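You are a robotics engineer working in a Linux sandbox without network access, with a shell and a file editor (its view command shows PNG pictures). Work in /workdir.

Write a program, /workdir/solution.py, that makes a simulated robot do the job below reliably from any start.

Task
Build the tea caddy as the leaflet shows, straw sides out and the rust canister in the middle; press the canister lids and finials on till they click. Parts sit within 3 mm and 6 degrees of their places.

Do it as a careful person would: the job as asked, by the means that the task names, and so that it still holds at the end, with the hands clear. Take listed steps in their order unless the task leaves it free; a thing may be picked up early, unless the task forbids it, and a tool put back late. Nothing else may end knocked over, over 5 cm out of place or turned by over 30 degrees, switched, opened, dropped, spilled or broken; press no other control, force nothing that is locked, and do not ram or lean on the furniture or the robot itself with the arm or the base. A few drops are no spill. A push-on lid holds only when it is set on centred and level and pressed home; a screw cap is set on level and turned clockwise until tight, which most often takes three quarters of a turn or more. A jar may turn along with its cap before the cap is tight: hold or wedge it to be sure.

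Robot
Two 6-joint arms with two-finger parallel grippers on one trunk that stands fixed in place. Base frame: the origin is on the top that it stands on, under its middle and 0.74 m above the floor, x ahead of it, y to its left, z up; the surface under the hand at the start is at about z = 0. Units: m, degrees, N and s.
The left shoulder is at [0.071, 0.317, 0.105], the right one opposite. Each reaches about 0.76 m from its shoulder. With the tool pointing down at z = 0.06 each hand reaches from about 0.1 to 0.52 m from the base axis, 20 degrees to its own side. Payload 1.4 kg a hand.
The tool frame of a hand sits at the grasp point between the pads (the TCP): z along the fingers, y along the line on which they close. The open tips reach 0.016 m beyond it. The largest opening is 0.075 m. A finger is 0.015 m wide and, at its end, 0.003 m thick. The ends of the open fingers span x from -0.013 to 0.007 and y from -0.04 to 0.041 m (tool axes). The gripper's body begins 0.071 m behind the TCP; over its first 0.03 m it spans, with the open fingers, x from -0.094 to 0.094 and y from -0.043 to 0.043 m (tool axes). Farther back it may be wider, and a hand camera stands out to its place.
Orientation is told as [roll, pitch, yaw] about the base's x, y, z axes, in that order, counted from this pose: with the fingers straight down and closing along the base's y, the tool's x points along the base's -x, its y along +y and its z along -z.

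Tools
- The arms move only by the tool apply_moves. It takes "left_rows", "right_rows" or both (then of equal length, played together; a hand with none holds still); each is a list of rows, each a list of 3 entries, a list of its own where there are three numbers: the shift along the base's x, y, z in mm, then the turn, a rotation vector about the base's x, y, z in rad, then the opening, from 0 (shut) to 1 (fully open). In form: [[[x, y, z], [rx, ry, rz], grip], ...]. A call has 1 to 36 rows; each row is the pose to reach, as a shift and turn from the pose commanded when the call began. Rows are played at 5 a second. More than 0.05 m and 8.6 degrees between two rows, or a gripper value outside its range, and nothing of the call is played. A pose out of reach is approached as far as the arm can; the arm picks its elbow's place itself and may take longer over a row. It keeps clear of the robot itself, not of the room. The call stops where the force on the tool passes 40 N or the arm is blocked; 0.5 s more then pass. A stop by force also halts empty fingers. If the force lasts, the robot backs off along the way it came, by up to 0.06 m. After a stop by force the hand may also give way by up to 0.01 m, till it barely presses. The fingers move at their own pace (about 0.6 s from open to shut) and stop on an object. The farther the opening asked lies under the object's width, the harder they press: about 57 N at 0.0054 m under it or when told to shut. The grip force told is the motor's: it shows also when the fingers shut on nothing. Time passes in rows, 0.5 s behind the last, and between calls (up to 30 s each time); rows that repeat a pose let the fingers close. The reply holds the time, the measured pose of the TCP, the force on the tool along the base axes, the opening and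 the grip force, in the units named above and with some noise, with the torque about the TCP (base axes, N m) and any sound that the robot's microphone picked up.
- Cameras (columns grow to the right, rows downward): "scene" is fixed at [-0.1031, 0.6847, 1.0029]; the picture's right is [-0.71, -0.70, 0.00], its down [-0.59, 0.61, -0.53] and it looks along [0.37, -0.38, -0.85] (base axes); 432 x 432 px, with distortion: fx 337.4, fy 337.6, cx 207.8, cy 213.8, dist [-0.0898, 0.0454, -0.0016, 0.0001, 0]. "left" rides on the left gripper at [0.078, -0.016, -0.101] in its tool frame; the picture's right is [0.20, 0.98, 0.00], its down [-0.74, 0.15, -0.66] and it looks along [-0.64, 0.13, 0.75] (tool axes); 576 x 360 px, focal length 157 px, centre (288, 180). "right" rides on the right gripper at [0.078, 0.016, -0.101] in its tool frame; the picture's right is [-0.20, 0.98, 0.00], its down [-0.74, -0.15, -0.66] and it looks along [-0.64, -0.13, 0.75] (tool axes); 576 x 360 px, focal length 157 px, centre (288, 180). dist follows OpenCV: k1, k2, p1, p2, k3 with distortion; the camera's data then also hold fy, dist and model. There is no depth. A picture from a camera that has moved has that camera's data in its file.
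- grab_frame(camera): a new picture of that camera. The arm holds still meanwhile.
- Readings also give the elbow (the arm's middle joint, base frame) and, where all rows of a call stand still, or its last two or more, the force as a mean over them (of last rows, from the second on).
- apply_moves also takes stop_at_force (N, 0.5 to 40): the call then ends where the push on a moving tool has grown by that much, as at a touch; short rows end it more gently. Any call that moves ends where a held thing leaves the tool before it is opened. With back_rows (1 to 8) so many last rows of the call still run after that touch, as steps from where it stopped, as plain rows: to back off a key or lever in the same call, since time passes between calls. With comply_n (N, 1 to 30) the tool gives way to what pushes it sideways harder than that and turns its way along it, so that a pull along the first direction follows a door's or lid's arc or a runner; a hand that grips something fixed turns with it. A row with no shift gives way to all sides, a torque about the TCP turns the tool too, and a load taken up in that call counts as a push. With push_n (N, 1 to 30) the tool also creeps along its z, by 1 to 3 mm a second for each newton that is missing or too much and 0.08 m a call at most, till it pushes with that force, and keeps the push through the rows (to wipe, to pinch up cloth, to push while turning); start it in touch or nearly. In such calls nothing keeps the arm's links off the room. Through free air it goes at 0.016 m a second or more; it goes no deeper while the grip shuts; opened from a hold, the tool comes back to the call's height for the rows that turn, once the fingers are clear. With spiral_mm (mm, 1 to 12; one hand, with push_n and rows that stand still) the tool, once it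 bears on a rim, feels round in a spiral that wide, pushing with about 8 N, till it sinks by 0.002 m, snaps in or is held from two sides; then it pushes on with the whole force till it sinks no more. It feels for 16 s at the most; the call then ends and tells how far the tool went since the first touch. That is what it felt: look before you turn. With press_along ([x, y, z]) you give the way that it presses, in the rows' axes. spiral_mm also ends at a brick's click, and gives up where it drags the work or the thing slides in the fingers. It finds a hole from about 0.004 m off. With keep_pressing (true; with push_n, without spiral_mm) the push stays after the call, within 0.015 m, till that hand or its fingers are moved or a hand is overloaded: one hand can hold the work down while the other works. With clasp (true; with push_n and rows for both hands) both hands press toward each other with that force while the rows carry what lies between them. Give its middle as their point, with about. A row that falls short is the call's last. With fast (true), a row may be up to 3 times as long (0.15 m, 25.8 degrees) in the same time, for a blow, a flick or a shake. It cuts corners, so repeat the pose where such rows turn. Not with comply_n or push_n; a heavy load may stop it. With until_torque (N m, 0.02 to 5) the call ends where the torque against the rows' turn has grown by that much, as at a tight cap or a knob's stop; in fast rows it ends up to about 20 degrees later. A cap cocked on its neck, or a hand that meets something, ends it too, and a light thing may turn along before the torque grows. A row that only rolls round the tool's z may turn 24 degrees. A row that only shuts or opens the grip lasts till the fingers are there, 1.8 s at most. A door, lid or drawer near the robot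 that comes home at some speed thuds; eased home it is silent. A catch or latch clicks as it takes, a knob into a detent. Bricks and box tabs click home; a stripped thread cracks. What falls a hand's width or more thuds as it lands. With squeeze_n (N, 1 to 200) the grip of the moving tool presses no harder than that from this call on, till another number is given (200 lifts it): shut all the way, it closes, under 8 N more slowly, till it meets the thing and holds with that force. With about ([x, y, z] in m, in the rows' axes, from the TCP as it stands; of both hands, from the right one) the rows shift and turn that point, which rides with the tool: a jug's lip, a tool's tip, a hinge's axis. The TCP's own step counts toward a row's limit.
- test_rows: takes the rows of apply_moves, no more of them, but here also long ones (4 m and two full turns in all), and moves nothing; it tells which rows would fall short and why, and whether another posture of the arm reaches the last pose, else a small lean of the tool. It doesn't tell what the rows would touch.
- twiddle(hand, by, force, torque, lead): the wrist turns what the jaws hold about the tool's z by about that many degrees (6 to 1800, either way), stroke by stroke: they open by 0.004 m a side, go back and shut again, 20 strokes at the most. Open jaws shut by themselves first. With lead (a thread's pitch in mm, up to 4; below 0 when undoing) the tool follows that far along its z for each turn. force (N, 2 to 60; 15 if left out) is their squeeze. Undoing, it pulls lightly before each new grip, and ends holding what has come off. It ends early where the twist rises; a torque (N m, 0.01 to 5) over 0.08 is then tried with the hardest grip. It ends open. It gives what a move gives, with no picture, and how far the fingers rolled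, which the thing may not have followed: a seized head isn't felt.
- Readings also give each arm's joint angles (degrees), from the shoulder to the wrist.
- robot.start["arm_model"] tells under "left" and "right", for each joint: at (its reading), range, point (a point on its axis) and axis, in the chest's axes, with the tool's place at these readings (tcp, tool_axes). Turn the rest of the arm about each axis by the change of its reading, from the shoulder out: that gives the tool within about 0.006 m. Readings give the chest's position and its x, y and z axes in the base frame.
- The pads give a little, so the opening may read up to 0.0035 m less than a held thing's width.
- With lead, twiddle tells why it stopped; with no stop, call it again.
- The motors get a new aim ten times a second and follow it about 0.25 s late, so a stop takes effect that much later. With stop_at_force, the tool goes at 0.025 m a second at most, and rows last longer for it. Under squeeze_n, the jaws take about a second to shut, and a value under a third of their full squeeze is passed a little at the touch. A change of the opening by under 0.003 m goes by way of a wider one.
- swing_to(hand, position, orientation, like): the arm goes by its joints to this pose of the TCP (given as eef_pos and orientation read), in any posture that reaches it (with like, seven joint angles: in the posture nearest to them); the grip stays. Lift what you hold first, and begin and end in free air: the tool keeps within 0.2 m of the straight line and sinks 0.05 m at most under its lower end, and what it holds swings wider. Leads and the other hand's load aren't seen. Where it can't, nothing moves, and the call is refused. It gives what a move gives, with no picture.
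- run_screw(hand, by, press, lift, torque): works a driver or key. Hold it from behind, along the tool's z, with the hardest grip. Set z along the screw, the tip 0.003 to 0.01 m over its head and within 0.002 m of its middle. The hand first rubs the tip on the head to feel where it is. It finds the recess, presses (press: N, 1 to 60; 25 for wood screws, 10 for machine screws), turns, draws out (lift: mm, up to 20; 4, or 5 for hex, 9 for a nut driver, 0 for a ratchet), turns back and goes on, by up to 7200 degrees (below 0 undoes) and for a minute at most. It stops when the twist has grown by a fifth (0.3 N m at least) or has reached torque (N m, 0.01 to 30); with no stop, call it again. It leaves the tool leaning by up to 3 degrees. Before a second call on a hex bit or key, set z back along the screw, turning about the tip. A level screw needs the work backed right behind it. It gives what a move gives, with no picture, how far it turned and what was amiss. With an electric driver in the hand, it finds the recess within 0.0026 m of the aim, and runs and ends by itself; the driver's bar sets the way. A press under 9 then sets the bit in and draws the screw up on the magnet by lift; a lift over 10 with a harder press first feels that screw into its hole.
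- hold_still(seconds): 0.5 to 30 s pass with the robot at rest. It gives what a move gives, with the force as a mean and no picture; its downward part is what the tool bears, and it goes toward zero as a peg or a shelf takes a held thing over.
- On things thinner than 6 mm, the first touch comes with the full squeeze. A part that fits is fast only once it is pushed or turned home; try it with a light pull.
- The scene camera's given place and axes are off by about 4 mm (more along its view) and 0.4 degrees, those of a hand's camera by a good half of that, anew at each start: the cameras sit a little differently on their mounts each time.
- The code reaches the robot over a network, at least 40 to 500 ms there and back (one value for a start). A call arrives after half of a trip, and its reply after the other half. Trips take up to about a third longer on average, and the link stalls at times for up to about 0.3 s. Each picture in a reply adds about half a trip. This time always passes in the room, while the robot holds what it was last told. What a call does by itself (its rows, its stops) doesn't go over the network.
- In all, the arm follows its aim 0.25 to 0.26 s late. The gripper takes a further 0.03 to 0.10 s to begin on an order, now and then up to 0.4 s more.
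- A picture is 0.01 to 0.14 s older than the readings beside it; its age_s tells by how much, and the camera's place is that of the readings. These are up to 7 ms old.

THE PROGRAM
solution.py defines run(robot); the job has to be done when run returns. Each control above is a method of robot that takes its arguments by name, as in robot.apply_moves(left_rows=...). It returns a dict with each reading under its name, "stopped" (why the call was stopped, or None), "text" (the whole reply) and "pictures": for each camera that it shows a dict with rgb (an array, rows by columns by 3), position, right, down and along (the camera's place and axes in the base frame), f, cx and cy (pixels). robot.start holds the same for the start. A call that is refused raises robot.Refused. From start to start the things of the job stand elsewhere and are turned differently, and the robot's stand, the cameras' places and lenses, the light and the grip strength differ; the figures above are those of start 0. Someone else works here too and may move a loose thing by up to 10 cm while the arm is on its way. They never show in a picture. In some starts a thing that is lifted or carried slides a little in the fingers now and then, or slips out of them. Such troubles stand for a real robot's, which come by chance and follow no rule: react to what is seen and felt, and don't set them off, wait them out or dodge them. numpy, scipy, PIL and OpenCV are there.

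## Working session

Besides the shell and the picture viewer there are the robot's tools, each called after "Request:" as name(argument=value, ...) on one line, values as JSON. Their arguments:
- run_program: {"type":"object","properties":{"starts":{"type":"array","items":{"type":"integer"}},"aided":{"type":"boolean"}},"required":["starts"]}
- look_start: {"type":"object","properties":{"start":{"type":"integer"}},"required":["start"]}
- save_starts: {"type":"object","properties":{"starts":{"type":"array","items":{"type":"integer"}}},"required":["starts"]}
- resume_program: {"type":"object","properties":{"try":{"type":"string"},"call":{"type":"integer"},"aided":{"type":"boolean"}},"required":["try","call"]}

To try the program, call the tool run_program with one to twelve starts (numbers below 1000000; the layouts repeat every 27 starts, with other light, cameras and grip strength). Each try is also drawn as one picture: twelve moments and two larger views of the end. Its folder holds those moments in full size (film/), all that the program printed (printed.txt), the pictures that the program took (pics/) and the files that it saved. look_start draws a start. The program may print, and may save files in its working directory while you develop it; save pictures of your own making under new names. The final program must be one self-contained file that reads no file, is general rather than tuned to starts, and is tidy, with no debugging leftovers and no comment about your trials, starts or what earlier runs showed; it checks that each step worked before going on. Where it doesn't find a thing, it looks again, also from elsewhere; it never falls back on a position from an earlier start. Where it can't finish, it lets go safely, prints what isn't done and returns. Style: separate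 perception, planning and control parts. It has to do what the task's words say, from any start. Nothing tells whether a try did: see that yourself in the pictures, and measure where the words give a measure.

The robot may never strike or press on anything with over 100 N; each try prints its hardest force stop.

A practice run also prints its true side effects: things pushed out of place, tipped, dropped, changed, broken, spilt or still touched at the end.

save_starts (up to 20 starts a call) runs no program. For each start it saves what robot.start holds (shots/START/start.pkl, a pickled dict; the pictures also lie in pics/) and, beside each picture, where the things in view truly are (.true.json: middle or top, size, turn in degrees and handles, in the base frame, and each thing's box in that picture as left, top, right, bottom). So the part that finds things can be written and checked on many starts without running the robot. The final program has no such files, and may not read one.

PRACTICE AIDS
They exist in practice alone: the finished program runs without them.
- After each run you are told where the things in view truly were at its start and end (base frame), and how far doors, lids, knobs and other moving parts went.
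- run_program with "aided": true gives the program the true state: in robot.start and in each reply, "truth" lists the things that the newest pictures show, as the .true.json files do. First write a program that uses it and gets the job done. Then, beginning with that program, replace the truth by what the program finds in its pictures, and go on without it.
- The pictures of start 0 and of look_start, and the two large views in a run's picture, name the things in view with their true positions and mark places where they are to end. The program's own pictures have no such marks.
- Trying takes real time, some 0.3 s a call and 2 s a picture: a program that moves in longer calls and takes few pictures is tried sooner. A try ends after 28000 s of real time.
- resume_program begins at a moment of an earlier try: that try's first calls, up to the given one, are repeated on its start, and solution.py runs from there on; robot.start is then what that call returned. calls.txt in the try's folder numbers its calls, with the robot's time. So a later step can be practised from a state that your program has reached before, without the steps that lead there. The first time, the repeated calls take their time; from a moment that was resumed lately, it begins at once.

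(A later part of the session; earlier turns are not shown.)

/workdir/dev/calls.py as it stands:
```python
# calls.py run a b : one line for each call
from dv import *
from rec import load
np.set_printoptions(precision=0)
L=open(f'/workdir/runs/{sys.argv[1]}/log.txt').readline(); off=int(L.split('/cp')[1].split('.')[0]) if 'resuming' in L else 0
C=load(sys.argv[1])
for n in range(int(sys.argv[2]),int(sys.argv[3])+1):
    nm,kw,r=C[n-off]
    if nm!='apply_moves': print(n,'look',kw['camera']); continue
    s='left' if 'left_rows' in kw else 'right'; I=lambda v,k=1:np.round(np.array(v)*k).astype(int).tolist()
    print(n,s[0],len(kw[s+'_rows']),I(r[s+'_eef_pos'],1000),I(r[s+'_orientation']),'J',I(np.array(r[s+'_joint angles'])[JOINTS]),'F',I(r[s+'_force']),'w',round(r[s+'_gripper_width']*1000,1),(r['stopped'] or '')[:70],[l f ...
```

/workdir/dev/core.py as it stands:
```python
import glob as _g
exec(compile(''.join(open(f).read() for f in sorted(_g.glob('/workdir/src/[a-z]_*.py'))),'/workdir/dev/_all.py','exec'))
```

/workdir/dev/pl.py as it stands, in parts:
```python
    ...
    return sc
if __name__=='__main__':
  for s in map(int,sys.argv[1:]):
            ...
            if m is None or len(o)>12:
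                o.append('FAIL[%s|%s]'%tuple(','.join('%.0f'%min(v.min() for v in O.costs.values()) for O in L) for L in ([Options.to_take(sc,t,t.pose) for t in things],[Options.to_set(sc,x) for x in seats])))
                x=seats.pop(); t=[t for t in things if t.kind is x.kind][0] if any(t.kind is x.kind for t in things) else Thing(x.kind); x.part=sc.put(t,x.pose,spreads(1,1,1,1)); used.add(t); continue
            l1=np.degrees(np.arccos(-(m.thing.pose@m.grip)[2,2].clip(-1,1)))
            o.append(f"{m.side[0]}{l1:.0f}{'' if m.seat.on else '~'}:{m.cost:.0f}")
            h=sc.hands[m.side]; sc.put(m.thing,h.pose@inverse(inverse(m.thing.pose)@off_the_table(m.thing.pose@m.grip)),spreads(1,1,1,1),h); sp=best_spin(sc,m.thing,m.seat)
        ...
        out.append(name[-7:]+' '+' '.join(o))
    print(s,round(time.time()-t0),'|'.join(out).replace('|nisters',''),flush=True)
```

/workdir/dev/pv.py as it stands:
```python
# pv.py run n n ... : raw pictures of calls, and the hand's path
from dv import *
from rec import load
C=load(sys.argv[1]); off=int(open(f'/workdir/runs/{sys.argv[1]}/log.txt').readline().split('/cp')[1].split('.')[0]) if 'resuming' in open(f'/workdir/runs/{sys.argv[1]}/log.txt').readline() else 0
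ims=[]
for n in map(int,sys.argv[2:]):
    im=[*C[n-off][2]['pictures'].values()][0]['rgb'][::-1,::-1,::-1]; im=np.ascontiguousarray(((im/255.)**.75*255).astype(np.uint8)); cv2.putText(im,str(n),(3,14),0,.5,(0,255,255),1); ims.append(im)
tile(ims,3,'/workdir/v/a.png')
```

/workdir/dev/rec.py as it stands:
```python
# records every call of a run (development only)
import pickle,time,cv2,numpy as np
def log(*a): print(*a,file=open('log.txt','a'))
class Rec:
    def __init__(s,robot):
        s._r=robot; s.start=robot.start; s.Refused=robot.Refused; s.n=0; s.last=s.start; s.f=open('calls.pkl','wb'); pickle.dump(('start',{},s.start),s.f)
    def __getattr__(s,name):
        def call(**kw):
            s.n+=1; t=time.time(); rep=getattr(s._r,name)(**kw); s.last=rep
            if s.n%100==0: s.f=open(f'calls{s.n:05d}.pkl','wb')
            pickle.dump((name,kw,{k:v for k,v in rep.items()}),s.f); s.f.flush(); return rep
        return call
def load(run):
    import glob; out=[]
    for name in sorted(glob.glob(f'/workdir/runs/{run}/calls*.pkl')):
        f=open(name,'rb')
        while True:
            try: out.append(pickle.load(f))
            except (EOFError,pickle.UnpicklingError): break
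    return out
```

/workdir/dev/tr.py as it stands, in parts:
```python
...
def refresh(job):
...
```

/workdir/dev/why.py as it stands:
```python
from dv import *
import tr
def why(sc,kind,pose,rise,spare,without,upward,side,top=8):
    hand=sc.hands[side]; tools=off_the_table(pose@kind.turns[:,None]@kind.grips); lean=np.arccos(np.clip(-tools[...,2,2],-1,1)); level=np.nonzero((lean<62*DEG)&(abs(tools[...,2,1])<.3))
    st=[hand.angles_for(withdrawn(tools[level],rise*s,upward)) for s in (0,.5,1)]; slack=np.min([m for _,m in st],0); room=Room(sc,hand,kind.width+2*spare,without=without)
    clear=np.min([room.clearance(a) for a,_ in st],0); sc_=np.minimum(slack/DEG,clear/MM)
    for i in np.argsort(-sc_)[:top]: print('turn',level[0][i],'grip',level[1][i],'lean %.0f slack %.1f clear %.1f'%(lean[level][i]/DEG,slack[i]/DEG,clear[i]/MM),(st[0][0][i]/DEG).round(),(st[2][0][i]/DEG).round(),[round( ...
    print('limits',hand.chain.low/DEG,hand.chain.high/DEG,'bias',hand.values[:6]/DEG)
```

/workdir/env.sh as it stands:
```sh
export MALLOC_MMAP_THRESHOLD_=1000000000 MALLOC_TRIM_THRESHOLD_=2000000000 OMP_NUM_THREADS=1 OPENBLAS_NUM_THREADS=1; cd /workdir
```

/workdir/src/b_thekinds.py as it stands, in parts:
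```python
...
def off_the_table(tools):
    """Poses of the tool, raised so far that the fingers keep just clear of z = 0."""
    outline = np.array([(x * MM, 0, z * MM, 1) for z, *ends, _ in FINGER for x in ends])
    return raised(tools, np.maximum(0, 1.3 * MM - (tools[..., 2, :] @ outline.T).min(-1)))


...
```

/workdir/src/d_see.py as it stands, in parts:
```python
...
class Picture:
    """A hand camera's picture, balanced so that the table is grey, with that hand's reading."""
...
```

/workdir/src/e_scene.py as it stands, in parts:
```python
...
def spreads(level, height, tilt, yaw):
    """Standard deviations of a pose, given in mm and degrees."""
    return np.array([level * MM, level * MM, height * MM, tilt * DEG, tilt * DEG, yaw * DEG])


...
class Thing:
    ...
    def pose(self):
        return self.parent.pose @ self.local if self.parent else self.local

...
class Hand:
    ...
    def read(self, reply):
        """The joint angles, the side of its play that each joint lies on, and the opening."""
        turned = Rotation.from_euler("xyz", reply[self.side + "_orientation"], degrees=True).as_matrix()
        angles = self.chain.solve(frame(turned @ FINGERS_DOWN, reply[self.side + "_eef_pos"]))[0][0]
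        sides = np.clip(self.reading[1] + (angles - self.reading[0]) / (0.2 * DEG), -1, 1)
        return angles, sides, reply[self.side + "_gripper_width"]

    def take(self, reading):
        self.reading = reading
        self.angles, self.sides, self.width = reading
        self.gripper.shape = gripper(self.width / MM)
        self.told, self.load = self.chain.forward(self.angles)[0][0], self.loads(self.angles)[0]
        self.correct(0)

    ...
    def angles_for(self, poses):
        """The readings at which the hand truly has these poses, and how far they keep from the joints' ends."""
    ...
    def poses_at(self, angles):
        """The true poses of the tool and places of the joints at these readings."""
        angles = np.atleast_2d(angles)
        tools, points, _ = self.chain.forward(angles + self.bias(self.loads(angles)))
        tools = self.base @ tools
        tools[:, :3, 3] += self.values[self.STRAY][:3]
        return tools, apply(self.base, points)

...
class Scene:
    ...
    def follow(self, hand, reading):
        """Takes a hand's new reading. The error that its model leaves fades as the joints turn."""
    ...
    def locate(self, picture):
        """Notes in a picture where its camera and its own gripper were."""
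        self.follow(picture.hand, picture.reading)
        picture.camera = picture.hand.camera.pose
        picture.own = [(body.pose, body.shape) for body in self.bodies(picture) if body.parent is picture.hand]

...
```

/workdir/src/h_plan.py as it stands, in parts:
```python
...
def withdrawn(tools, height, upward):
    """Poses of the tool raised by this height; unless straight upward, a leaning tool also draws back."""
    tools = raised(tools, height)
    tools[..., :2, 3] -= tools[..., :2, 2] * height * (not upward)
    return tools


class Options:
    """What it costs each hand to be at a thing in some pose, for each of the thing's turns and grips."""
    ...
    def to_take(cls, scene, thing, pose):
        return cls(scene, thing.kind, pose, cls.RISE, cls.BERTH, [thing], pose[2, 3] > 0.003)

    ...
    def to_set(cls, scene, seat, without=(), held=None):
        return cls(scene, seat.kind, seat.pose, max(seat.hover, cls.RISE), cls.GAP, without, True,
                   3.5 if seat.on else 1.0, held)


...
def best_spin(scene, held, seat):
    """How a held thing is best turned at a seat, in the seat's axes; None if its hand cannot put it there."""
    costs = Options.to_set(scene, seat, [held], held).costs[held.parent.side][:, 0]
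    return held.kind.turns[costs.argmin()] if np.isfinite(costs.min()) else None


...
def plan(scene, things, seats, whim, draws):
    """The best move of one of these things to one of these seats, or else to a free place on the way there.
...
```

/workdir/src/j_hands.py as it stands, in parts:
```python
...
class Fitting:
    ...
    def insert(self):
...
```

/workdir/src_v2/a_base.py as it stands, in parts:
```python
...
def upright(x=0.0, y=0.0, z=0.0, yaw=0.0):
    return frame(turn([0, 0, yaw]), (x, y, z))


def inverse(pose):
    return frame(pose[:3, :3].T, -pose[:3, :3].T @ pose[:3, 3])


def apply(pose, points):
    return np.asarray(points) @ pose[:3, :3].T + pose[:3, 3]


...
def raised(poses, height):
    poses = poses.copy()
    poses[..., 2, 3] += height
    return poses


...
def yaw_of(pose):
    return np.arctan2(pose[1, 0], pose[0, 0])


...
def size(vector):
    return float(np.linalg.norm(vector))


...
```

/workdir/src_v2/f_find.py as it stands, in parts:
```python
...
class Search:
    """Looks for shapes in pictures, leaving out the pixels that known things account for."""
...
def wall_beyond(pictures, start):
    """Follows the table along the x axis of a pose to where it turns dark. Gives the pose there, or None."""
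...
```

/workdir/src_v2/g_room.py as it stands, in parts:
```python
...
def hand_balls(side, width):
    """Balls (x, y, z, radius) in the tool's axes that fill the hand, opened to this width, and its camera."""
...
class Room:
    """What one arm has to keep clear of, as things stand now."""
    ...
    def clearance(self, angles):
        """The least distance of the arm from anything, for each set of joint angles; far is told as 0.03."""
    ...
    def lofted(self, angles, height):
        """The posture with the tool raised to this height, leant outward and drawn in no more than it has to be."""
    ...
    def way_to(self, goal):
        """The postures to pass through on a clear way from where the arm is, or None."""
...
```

```bash
. /workdir/env.sh; cd /workdir/dev; cat > pj.py <<'E'
# planning-only check from a run's first checkpoint: pj.py run...
from dv import *
import tr,glob,core
core.trace=lambda *a:None
def job_of(run,n=None):
    f=sorted(glob.glob(f'/workdir/runs/{run}/cp*.pkl'),key=lambda f:int(f.split('/cp')[1][:-4]))[0] if n is None else f'/workdir/runs/{run}/cp{n}.pkl'
    job=pickle.load(open(f,'rb')); tr.refresh(job); return job
if __name__=='__main__':
  for run in sys.argv[1:]:
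    job=job_of(run); sc=job.scene; out=[]; t0=time.time(); used=set(); sp1=spreads(1,1,1,1)
    for h in sc.hands.values(): h.take((PARKED,np.zeros(6),OPEN))
    for name,seats in job.steps:
        seats=list(seats); o=[]
        while seats:
            things=[t for t in sc.things if t.kind in [x.kind for x in seats] and t not in used]
            m=plan(sc,things,seats,0,job.draws)
            if m is None or len(o)>12:
                o.append('FAIL[%s|%s]'%tuple(','.join('%.0f'%min(v.min() for v in O.costs.values()) for O in L) for L in ([Options.to_take(sc,t,t.pose) for t in things],[Options.to_set(sc,x) for x in seats])))
                x=seats.pop(); t=[t for t in things if t.kind is x.kind][0]; x.part=sc.put(t,x.pose,sp1); used.add(t); continue
            l1=np.degrees(np.arccos(-(m.thing.pose@m.grip)[2,2].clip(-1,1)))
            o.append(f"{m.side[0]}{l1:.0f}{'' if m.seat.on else '~'}:{m.cost:.0f}")
            h=sc.hands[m.side]; tool=off_the_table(m.thing.pose@m.grip); arm=job.arms[m.side]
            room=Room(sc,h,m.thing.kind.width+.014); goal=h.angles_for(withdrawn(tool,Options.RISE,m.thing.parent is not None))[0][0]; hi=room.lofted(goal,.125)
            if room.way_to(hi) is None: o.append('NOWAY1')
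            h.take((hi,np.zeros(6),OPEN))
            if room.way_to(goal) is None: o.append('NOWAY2')
            h.take((h.angles_for(withdrawn(tool,.026,m.thing.parent is not None))[0][0],np.zeros(6),OPEN))
            sc.put(m.thing,h.pose@inverse(inverse(m.thing.pose)@tool),sp1,h); sp=best_spin(sc,m.thing,m.seat)
            if sp is None: o.append('NOSPIN'); sp=np.eye(4)
            room=Room(sc,h,m.thing.kind.width,m.thing); t0_=m.seat.pose@sp@inverse(m.thing.local); goal=h.angles_for(raised(t0_,m.seat.hover))[0][0]; hi=room.lofted(goal,t0_[2,3]-m.seat.pose[2,3]+(.11 if m.seat.on else .06))
            if room.way_to(hi) is None: o.append('NOWAY3')
            h.take((hi,np.zeros(6),OPEN))
            if room.way_to(goal) is None: o.append('NOWAY4')
            sc.put(m.thing,m.seat.pose@sp,sp1,m.seat.base); h.take((h.angles_for(raised(t0_,.04))[0][0],np.zeros(6),OPEN))
            if m.seat.on: seats.remove(m.seat); m.seat.part=m.thing; used.add(m.thing)
        out.append(name[-7:]+' '+' '.join(o))
    print(run,len(sc.things),round(time.time()-t0),'|'.join(out).replace('|nisters',''),flush=True)
E
for r in 018_start18 018_start20 018_start23 018_start12; do head -5 ../runs/$r/log.txt; done
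python pj.py 018_start18 018_start20 017_start2 017_start5 014_start3 > /tmp/o1 2>&1 & python pj.py 018_start23 018_start12 017_start9 017_start6 014_start0 > /tmp/o2 2>&1; wait; cat /tmp/o1 /tmp/o2
```

```text
21 halted stopped in row 11 (right hand): the arm was blocked; the commanded pose is now the measured one False
21 skip view the right arm was stopped on its way
25 found 23
== checkpoint 25 t=57 cpu=44 real=142
undone ['canisters', 'canisters', 'canisters', 'canister lids', 'posts', 'panels', 'collar', 'finials', 'sunburst lid']
26 found 23
== checkpoint 26 t=67 cpu=39 real=144
undone ['canisters', 'canisters', 'canisters', 'canister lids', 'posts', 'panels', 'collar', 'finials', 'sunburst lid']
26 found 23
== checkpoint 26 t=68 cpu=45 real=150
undone ['canisters', 'canisters', 'canisters', 'canister lids', 'posts', 'panels', 'collar', 'finials', 'sunburst lid']
26 found 23
== checkpoint 26 t=67 cpu=55 real=162
undone ['canisters', 'canisters', 'canisters', 'canister lids', 'posts', 'panels', 'collar', 'finials', 'sunburst lid']
018_start18 23 60 nisters l55~:33 l0:0 l50~:9 l0:0 l30:5|er lids l5:0 l5:1 l25:4|posts l5:0 l5:0 l25:4 l25:4|panels l10:1 l10:2 l5:3 l10~:6 l5:2|collar l0:0|finials l5:2 l5:2 l5:2 l10:4|rst lid l10:1
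018_start20 23 57 nisters l40~:7 l0:0 l0:0 l0:0|er lids l0:0 r20:2 r0~:3 l0:0|posts l5:0 l5:0 l5:0 l35~:7 l5:1|panels l0:1 l5:1 l0:2 l5:5|collar l0:0|finials l0:2 l5:2 l5:2 l10:3|rst lid l10:2
017_start2 23 37 nisters l0:0 l15:1 l30:5|er lids l20:2 r0~:3 l0:0 r0~:3 l0:0|posts l10:1 l10:1 l10:1 l10:9|panels l5:1 l5:2 l5:2 l5:2|collar l5:0|finials l5:2 l5:2 l10:3 l15:3|rst lid l20:2
017_start5 23 56 nisters l0:0 l0:0 l0:0|er lids r15~:4 l0:0 r15~:4 l0:0 r0~:3 l0:0|posts l5:0 l25:4 l30:5 FAIL[inf|2]|panels l0:0 l0:2 l0~:4 l0:0 l0~:7 l0:3|collar l0:0|finials l5:2 l5:2 l5:2 l20:4|rst lid l10:2
014_start3 23 53 nisters l5:1 l40~:8 l0:0 l0:0|er lids r10~:3 l0:0 r0~:3 l0:0 r0~:3 l0:0|posts l5:0 l5:1 l10:1 l40~:8 l10:1|panels l5:1 l5:1 l5:2 l5~:5 l5:2|collar l0:0|finials l5:2 l0:2 l5:2 l10:4|rst lid r30~:6 l10:1
018_start23 23 59 nisters l0:0 l35~:6 l0:0 l0:0|er lids l10:1 l25:4 r35~:6 l0:0|posts l5:0 l5:0 l15:2 FAIL[inf|1]|panels l5:0 l5:1 l10:3 l5:3|collar l0:0|finials l5:2 l5:2 l5:2 r15~:6 l10:3|rst lid l20:2
018_start12 23 69 nisters l0:0 l25:4 l0:0|er lids l20:3 r0~:3 l0:0 r30~:5 l0:0|posts l5:0 l10:1 l15:2 l60~:14 l5:0|panels l5:0 l5:2 l5:2 l5:3|collar l0:0|finials l5:2 l10:2 l15:3 r35~:9 l5:2|rst lid l21:2
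017_start9 23 45 nisters l15:1 l0:0 l0:0|er lids r0~:3 l0:0 r0~:3 l0:0 r20~:4 l0:0|posts l5:0 l5:0 l15:1 l15:4|panels l0:0 l5:1 l0:2 l0~:5 l5:2|collar l0:0|finials l0:2 l0:2 l5:2 l5:2|rst lid l20:2
017_start6 23 46 nisters l35~:6 l0:0 l25:4 l5:1|er lids r25:4 r5~:3 l0:0 r5~:3 l0:0|posts l5:0 l5:0 l5:0 l10:1|panels l5:1 l5:2 l5:2 l0~:5 l5:2|collar l0:0|finials l5:2 l10:2 l5:3 l20:4|rst lid r0~:4 l10:1
014_start0 23 46 nisters l0:0 l10:1 l15:2|er lids r0~:3 l0:0 r0~:3 l0:0 r20~:4 l0:0|posts l5:0 l5:0 l20:2 l40~:8 l10:1|panels l5:0 l5:1 l0:2 l5:3|collar l0:0|finials l5:2 l5:2 l10:3 r0~:6 l10:3|rst lid l10:2
```

```bash
. /workdir/env.sh; cd /workdir/dev; python calls.py 018_start18 17 26 | cut -c1-330; python pv.py 018_start18 13 20 23 25; cat > /tmp/w.py <<'E'
import sys; sys.path.insert(0,'/workdir/dev')
from why import *
from pj import job_of
for s,xy in (('018_start18',(736,429)),('018_start23',(663,476)),('017_start5',None)):
    sc=job_of(s).scene; t=min(sc.things,key=lambda t:size(t.pose[:2,3]*1000-xy) if xy else abs(t.pose[2,2])); print(s,t.kind.name,t.pose[:3,3]*1000,t.pose[:3,2],size(t.pose[:2,3]-sc.hands['left'].chain.foot),[(x.pose[:3,3]*1000,yaw_of(x.pose)/DEG) for x in sc.things if x.kind is LEAFLETS],[(p[:2,3]*1000,yaw_of(p)/DEG) for p,_ in sc.walls])
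    if t.kind is POSTS: sc.things=[x for x in sc.things if x.kind not in CANISTERS]
    why(sc,t.kind,t.pose,Options.RISE,Options.BERTH,[t],False,'left',4)
    if not xy: print([(x.kind.name,(x.pose[:2,3]*1000).round()) for x in sc.things if size(x.pose[:2,3]-t.pose[:2,3])<.2])
E
python /tmp/w.py
```

```text
17 look left
18 r 3 [297, -244, 173] [1, -4, 0] J [11, 1, 93, 83, 90, 11] F [2, 1, 1] w 75.0  
19 r 9 [252, -84, 255] [50, 5, 7] J [20, 0, 90, 80, 40, 20] F [0, 0, -1] w 75.0  
20 look right
21 r 23 [321, -174, 261] [38, 35, -45] J [-5, -1, 94, 82, 40, 54] F [-1, 1, 1] w 75.0 stopped in row 11 (right hand): the arm was blocked; the commanded pos 
22 r 23 [294, -383, 226] [-33, -26, 77] J [-31, -28, 109, 70, 59, -92] F [0, 0, 0] w 75.0  
23 look right
24 r 19 [281, -111, 257] [-5, 40, 164] J [69, -11, 100, 80, 130, -100] F [0, 2, 2] w 75.0  
25 look right
26 l 13 [138, 507, 263] [0, -35, 69] J [-70, -25, 95, 75, 89, 0] F [0, 0, 0] w 74.9  
018_start18 teal canister [720.8 444.6  -0.1] [0.0 0.0 1.0] 0.6763767128358432 [(array([484.5,  50.7,   0.3]), np.float64(-44.25393125417543))] [(array([620.6, -81.9]), np.float64(-44.25393125417543)), (array([688.4, 689.8]), np.float64(45.74642322298218))]
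turn 2 grip 26 lean 55 slack 14.9 clear -2.7 [ -8.0  61.0  46.0  16.0 105.0  17.0] [ -7.0  51.0  57.0  15.0 106.0  18.0] [np.float64(-2.7), np.float64(4.3), np.float64(14.0)]
turn 2 grip 1 lean 55 slack 12.4 clear -3.8 [ -9.0  64.0  43.0  15.0 105.0  17.0] [ -8.0  53.0  56.0  14.0 106.0  18.0] [np.float64(-3.8), np.float64(1.2), np.float64(9.5)]
turn 23 grip 1 lean 55 slack -0.2 clear -4.4 [-17.0  70.0  31.0  25.0  62.0 -15.0] [-19.0  58.0  45.0  22.0  61.0 -17.0] [np.float64(-2.1), np.float64(3.3), np.float64(-4.4)]
turn 2 grip 25 lean 60 slack 26.9 clear -4.9 [ -8.0  57.0  58.0   3.0 107.0  16.0] [ -7.0  47.0  68.0   3.0 108.0  17.0] [np.float64(-4.9), np.float64(1.7), np.float64(14.4)]
limits [-148.0  -88.0    2.0  -88.0    2.0 -118.0] [173.0 118.0 175.0  88.0 178.0 118.0] bias [-0.4  0.2 -0.5  4.3  1.6 -4.6]
018_start23 post [656.9 479.6   0.9] [0.0 0.0 1.0] 0.6233075407181853 [(array([562.8, 230.1,  -0.1]), np.float64(1.4724923268315477))] [(array([752.8, 234.9]), np.float64(1.4724923268315477)), (array([247.7, 817.1]), np.float64(91.46821502100767))]
turn 0 grip 50 lean 60 slack 51.2 clear -22.7 [-18.0  41.0  83.0  -5.0  85.0  -1.0] [-18.0  32.0  90.0  -2.0  85.0  -1.0] [np.float64(-22.7), np.float64(-16.9), np.float64(-11.0)]
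turn 0 grip 51 lean 55 slack 43.2 clear -26.3 [-18.0  43.0  75.0   6.0  86.0  -1.0] [-18.0  34.0  81.0   8.0  86.0  -2.0] [np.float64(-26.3), np.float64(-18.5), np.float64(-11.4)]
turn 0 grip 52 lean 50 slack 33.5 clear -27.5 [-17.0  46.0  66.0  17.0  86.0  -2.0] [-18.0  38.0  71.0  19.0  86.0  -2.0] [np.float64(-27.5), np.float64(-19.7), np.float64(-13.1)]
turn 0 grip 54 lean 40 slack 1.7 clear -27.7 [-17.0  61.0  34.0  45.0  87.0  -2.0] [-17.0  52.0  42.0  45.0  87.0  -2.0] [np.float64(-27.7), np.float64(-26.0), np.float64(-22.6)]
limits [-148.0  -88.0    2.0  -88.0    2.0 -118.0] [173.0 118.0 175.0  88.0 178.0 118.0] bias [-0.2  0.3 -1.2  1.8 -0.3 -2.1]
017_start5 post [106.5 405.0  11.8] [ 0.8  0.6 -0.0] 0.1148433734841891 [(array([577.9, 217.4,  -0.6]), np.float64(0.39719118326864605))] [(array([767.8, 218.7]), np.float64(0.39719118326864605)), (array([273.6, 825.3]), np.float64(90.39638100080766))]
turn 0 grip 52 lean 40 slack -0.3 clear -19.4 [-47.0  31.0 111.0  79.0  97.0  -8.0] [-47.0  30.0 102.0  88.0  96.0  -8.0] [np.float64(-19.4), np.float64(-12.0), np.float64(-8.7)]
turn 0 grip 0 lean 30 slack 8.9 clear -19.7 [-48.0  19.0 121.0  70.0  96.0 -10.0] [-48.0  18.0 113.0  79.0  96.0 -10.0] [np.float64(-19.7), np.float64(-13.4), np.float64(-6.5)]
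turn 0 grip 53 lean 45 slack -3.9 clear -20.0 [-47.0  35.0 108.0  82.0  97.0  -7.0] [-46.0  35.0  98.0  92.0  96.0  -7.0] [np.float64(-20.0), np.float64(-16.7), np.float64(-8.4)]
turn 0 grip 1 lean 35 slack 5.7 clear -21.1 [-48.0  24.0 118.0  73.0  96.0  -9.0] [-47.0  23.0 110.0  82.0  96.0  -9.0] [np.float64(-19.7), np.float64(-21.1), np.float64(-11.4)]
limits [-148.0  -88.0    2.0  -88.0    2.0 -118.0] [173.0 118.0 175.0  88.0 178.0 118.0] bias [ 0.2  0.1  0.2 -0.4 -0.4  1.5]
[('rack', array([265.0, 424.0])), ('post', array([106.0, 405.0])), ('short panel', array([211.0, 452.0])), ('short panel', array([247.0, 434.0])), ('long panel', array([282.0, 415.0]))]
```

View /workdir/runs/018_start18/film.png

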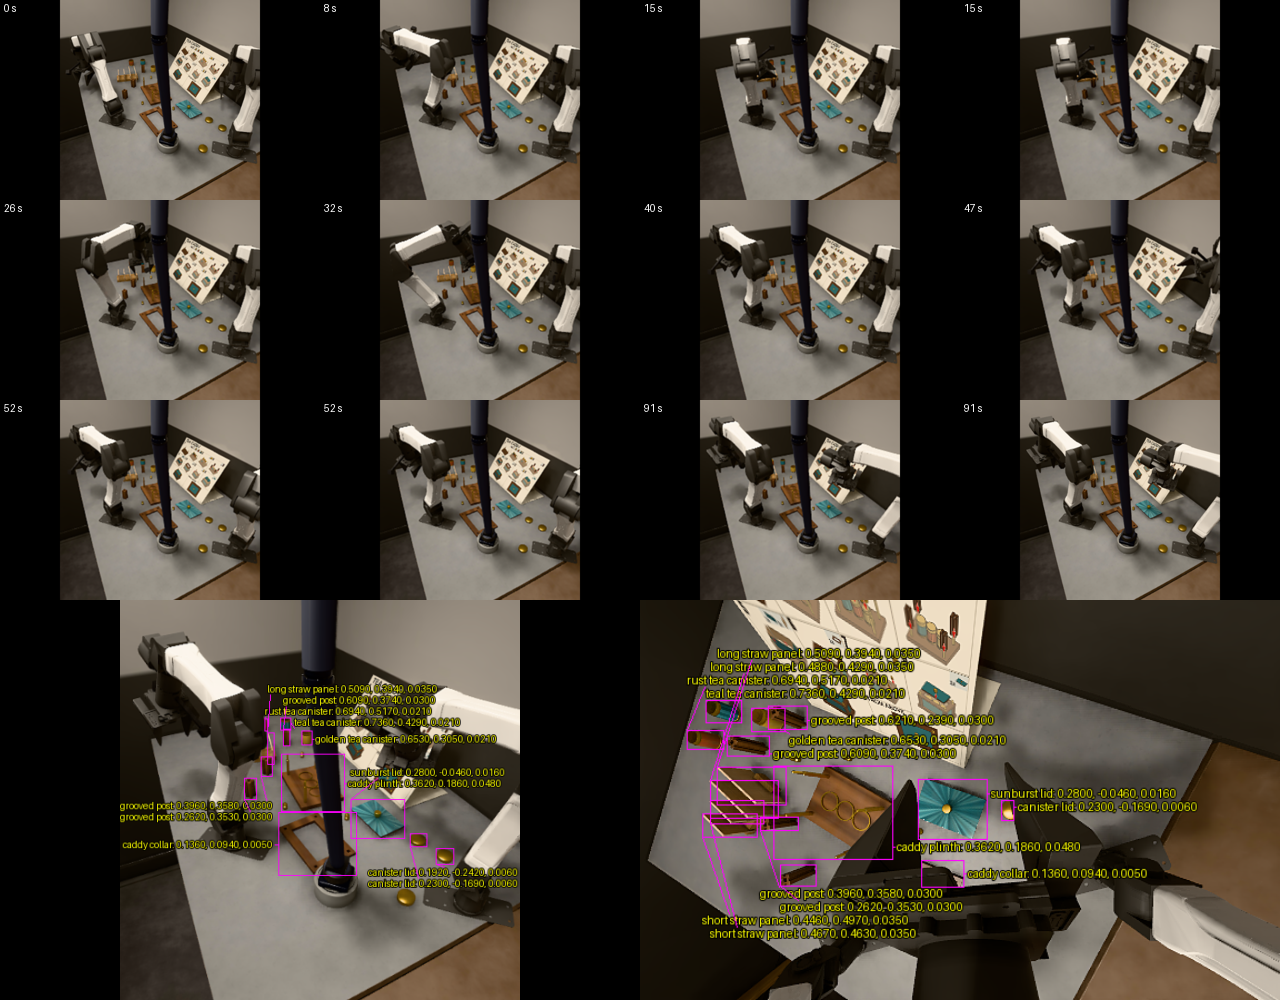

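```bash
. /workdir/env.sh; cd /workdir/dev; cat > /tmp/r.py <<'E'
import sys; sys.path.insert(0,'/workdir/dev')
from rp import *
from pj import job_of
for run in sys.argv[1:]:
    job=job_of(run); sc=job.scene; C=load(run); P=[]; last={}
    for nm,kw,rep in C:
        if nm=='apply_moves': last['left' if 'left_rows' in kw else 'right']=rep
        if nm=='grab_frame':
            h=sc.hands[kw['camera']]; sc.follow(h,h.read(last[h.side])); p=Picture(rep['pictures'][h.side],h); sc.locate(p); P.append(p)
    L=[t for t in sc.things if t.kind is LEAFLETS][0]
    for n in (4,8,12):
        o=[]
        for st in (upright(-.05,.35),upright(-.05,-.35),upright(-.3,.3,0,np.pi/2)):
            w=wall_beyond(P[:n],L.pose@st); o.append(None if w is None else ((inverse(L.pose)@w)[:2,3]*1000).round())
        print(run,n,o)
    if run.endswith('18'):
        # top view mosaic
        S=Search(P,[],(-.3,-.9),(1.2,1.1)); im=np.dstack([S.plan([p.image[...,c] for p in P],0,.0025) for c in (2,1,0)]); im=np.ascontiguousarray(np.clip(im*1.3,0,255).astype(np.uint8))
        f=lambda p:tuple(((np.array(p[:2])-(-.3,-.9))/.0025).astype(int))
        for w,_ in sc.walls: cv2.line(im,f(apply(w,(0,-1,0))),f(apply(w,(0,1,0))),(0,0,255),1)
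        cv2.line(im,f(apply(L.pose,(0,-.21,0))),f(apply(L.pose,(0,.21,0))),(0,255,0),1); cv2.line(im,f(apply(L.pose,(.126,-.21,0))),f(apply(L.pose,(.126,.21,0))),(0,255,0),1)
        h=sc.hands['right']; a=h.read(C[21][2])[0]; T,J=h.poses_at(a); B=hand_balls('right',.075)
        for q,r in zip(apply(T[0],B[:,:3]),B[:,3]): cv2.circle(im,f(q),int(r/.0025),(255,255,0),1)
        for q in J[0]: cv2.circle(im,f(q),16,(255,0,255),1)
        print((J[0]*1000).round(),Room(sc,h,.075).clearance(a[None]),[ (t.kind.name) for t in sc.things[:3]])
        cv2.imwrite('/workdir/v/a.png',cv2.resize(im[::-1],None,fx=1.3,fy=1.3))
E
python /tmp/r.py 018_start18 018_start20 018_start23 018_start12
```

```text
018_start18 4 [None, None, array([-300.0,  600.0])]
018_start18 8 [None, None, array([-300.0,  600.0])]
018_start18 12 [None, None, array([-300.0,  600.0])]
[[  61.0 -294.0   62.0]
 [  81.0 -295.0  103.0]
 [  72.0 -295.0  367.0]
 [ 319.0 -315.0  414.0]
 [ 363.0 -319.0  343.0]
 [ 327.0 -289.0  318.0]] [-0.0] ['plinth', 'collar', 'leaflet']
018_start20 4 [array([245.0, 350.0]), None, array([-300.0,  710.0])]
018_start20 8 [array([250.0, 350.0]), None, array([-300.0,  710.0])]
018_start20 12 [None, None, array([-300.0,  705.0])]
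018_start23 4 [None, None, array([-300.0,  600.0])]
018_start23 8 [None, None, array([-300.0,  600.0])]
018_start23 12 [None, None, array([-300.0,  600.0])]
018_start12 4 [array([385.0, 350.0]), None, array([-300.0,  605.0])]
018_start12 8 [None, None, array([-300.0,  605.0])]
018_start12 12 [None, None, array([-300.0,  600.0])]
```

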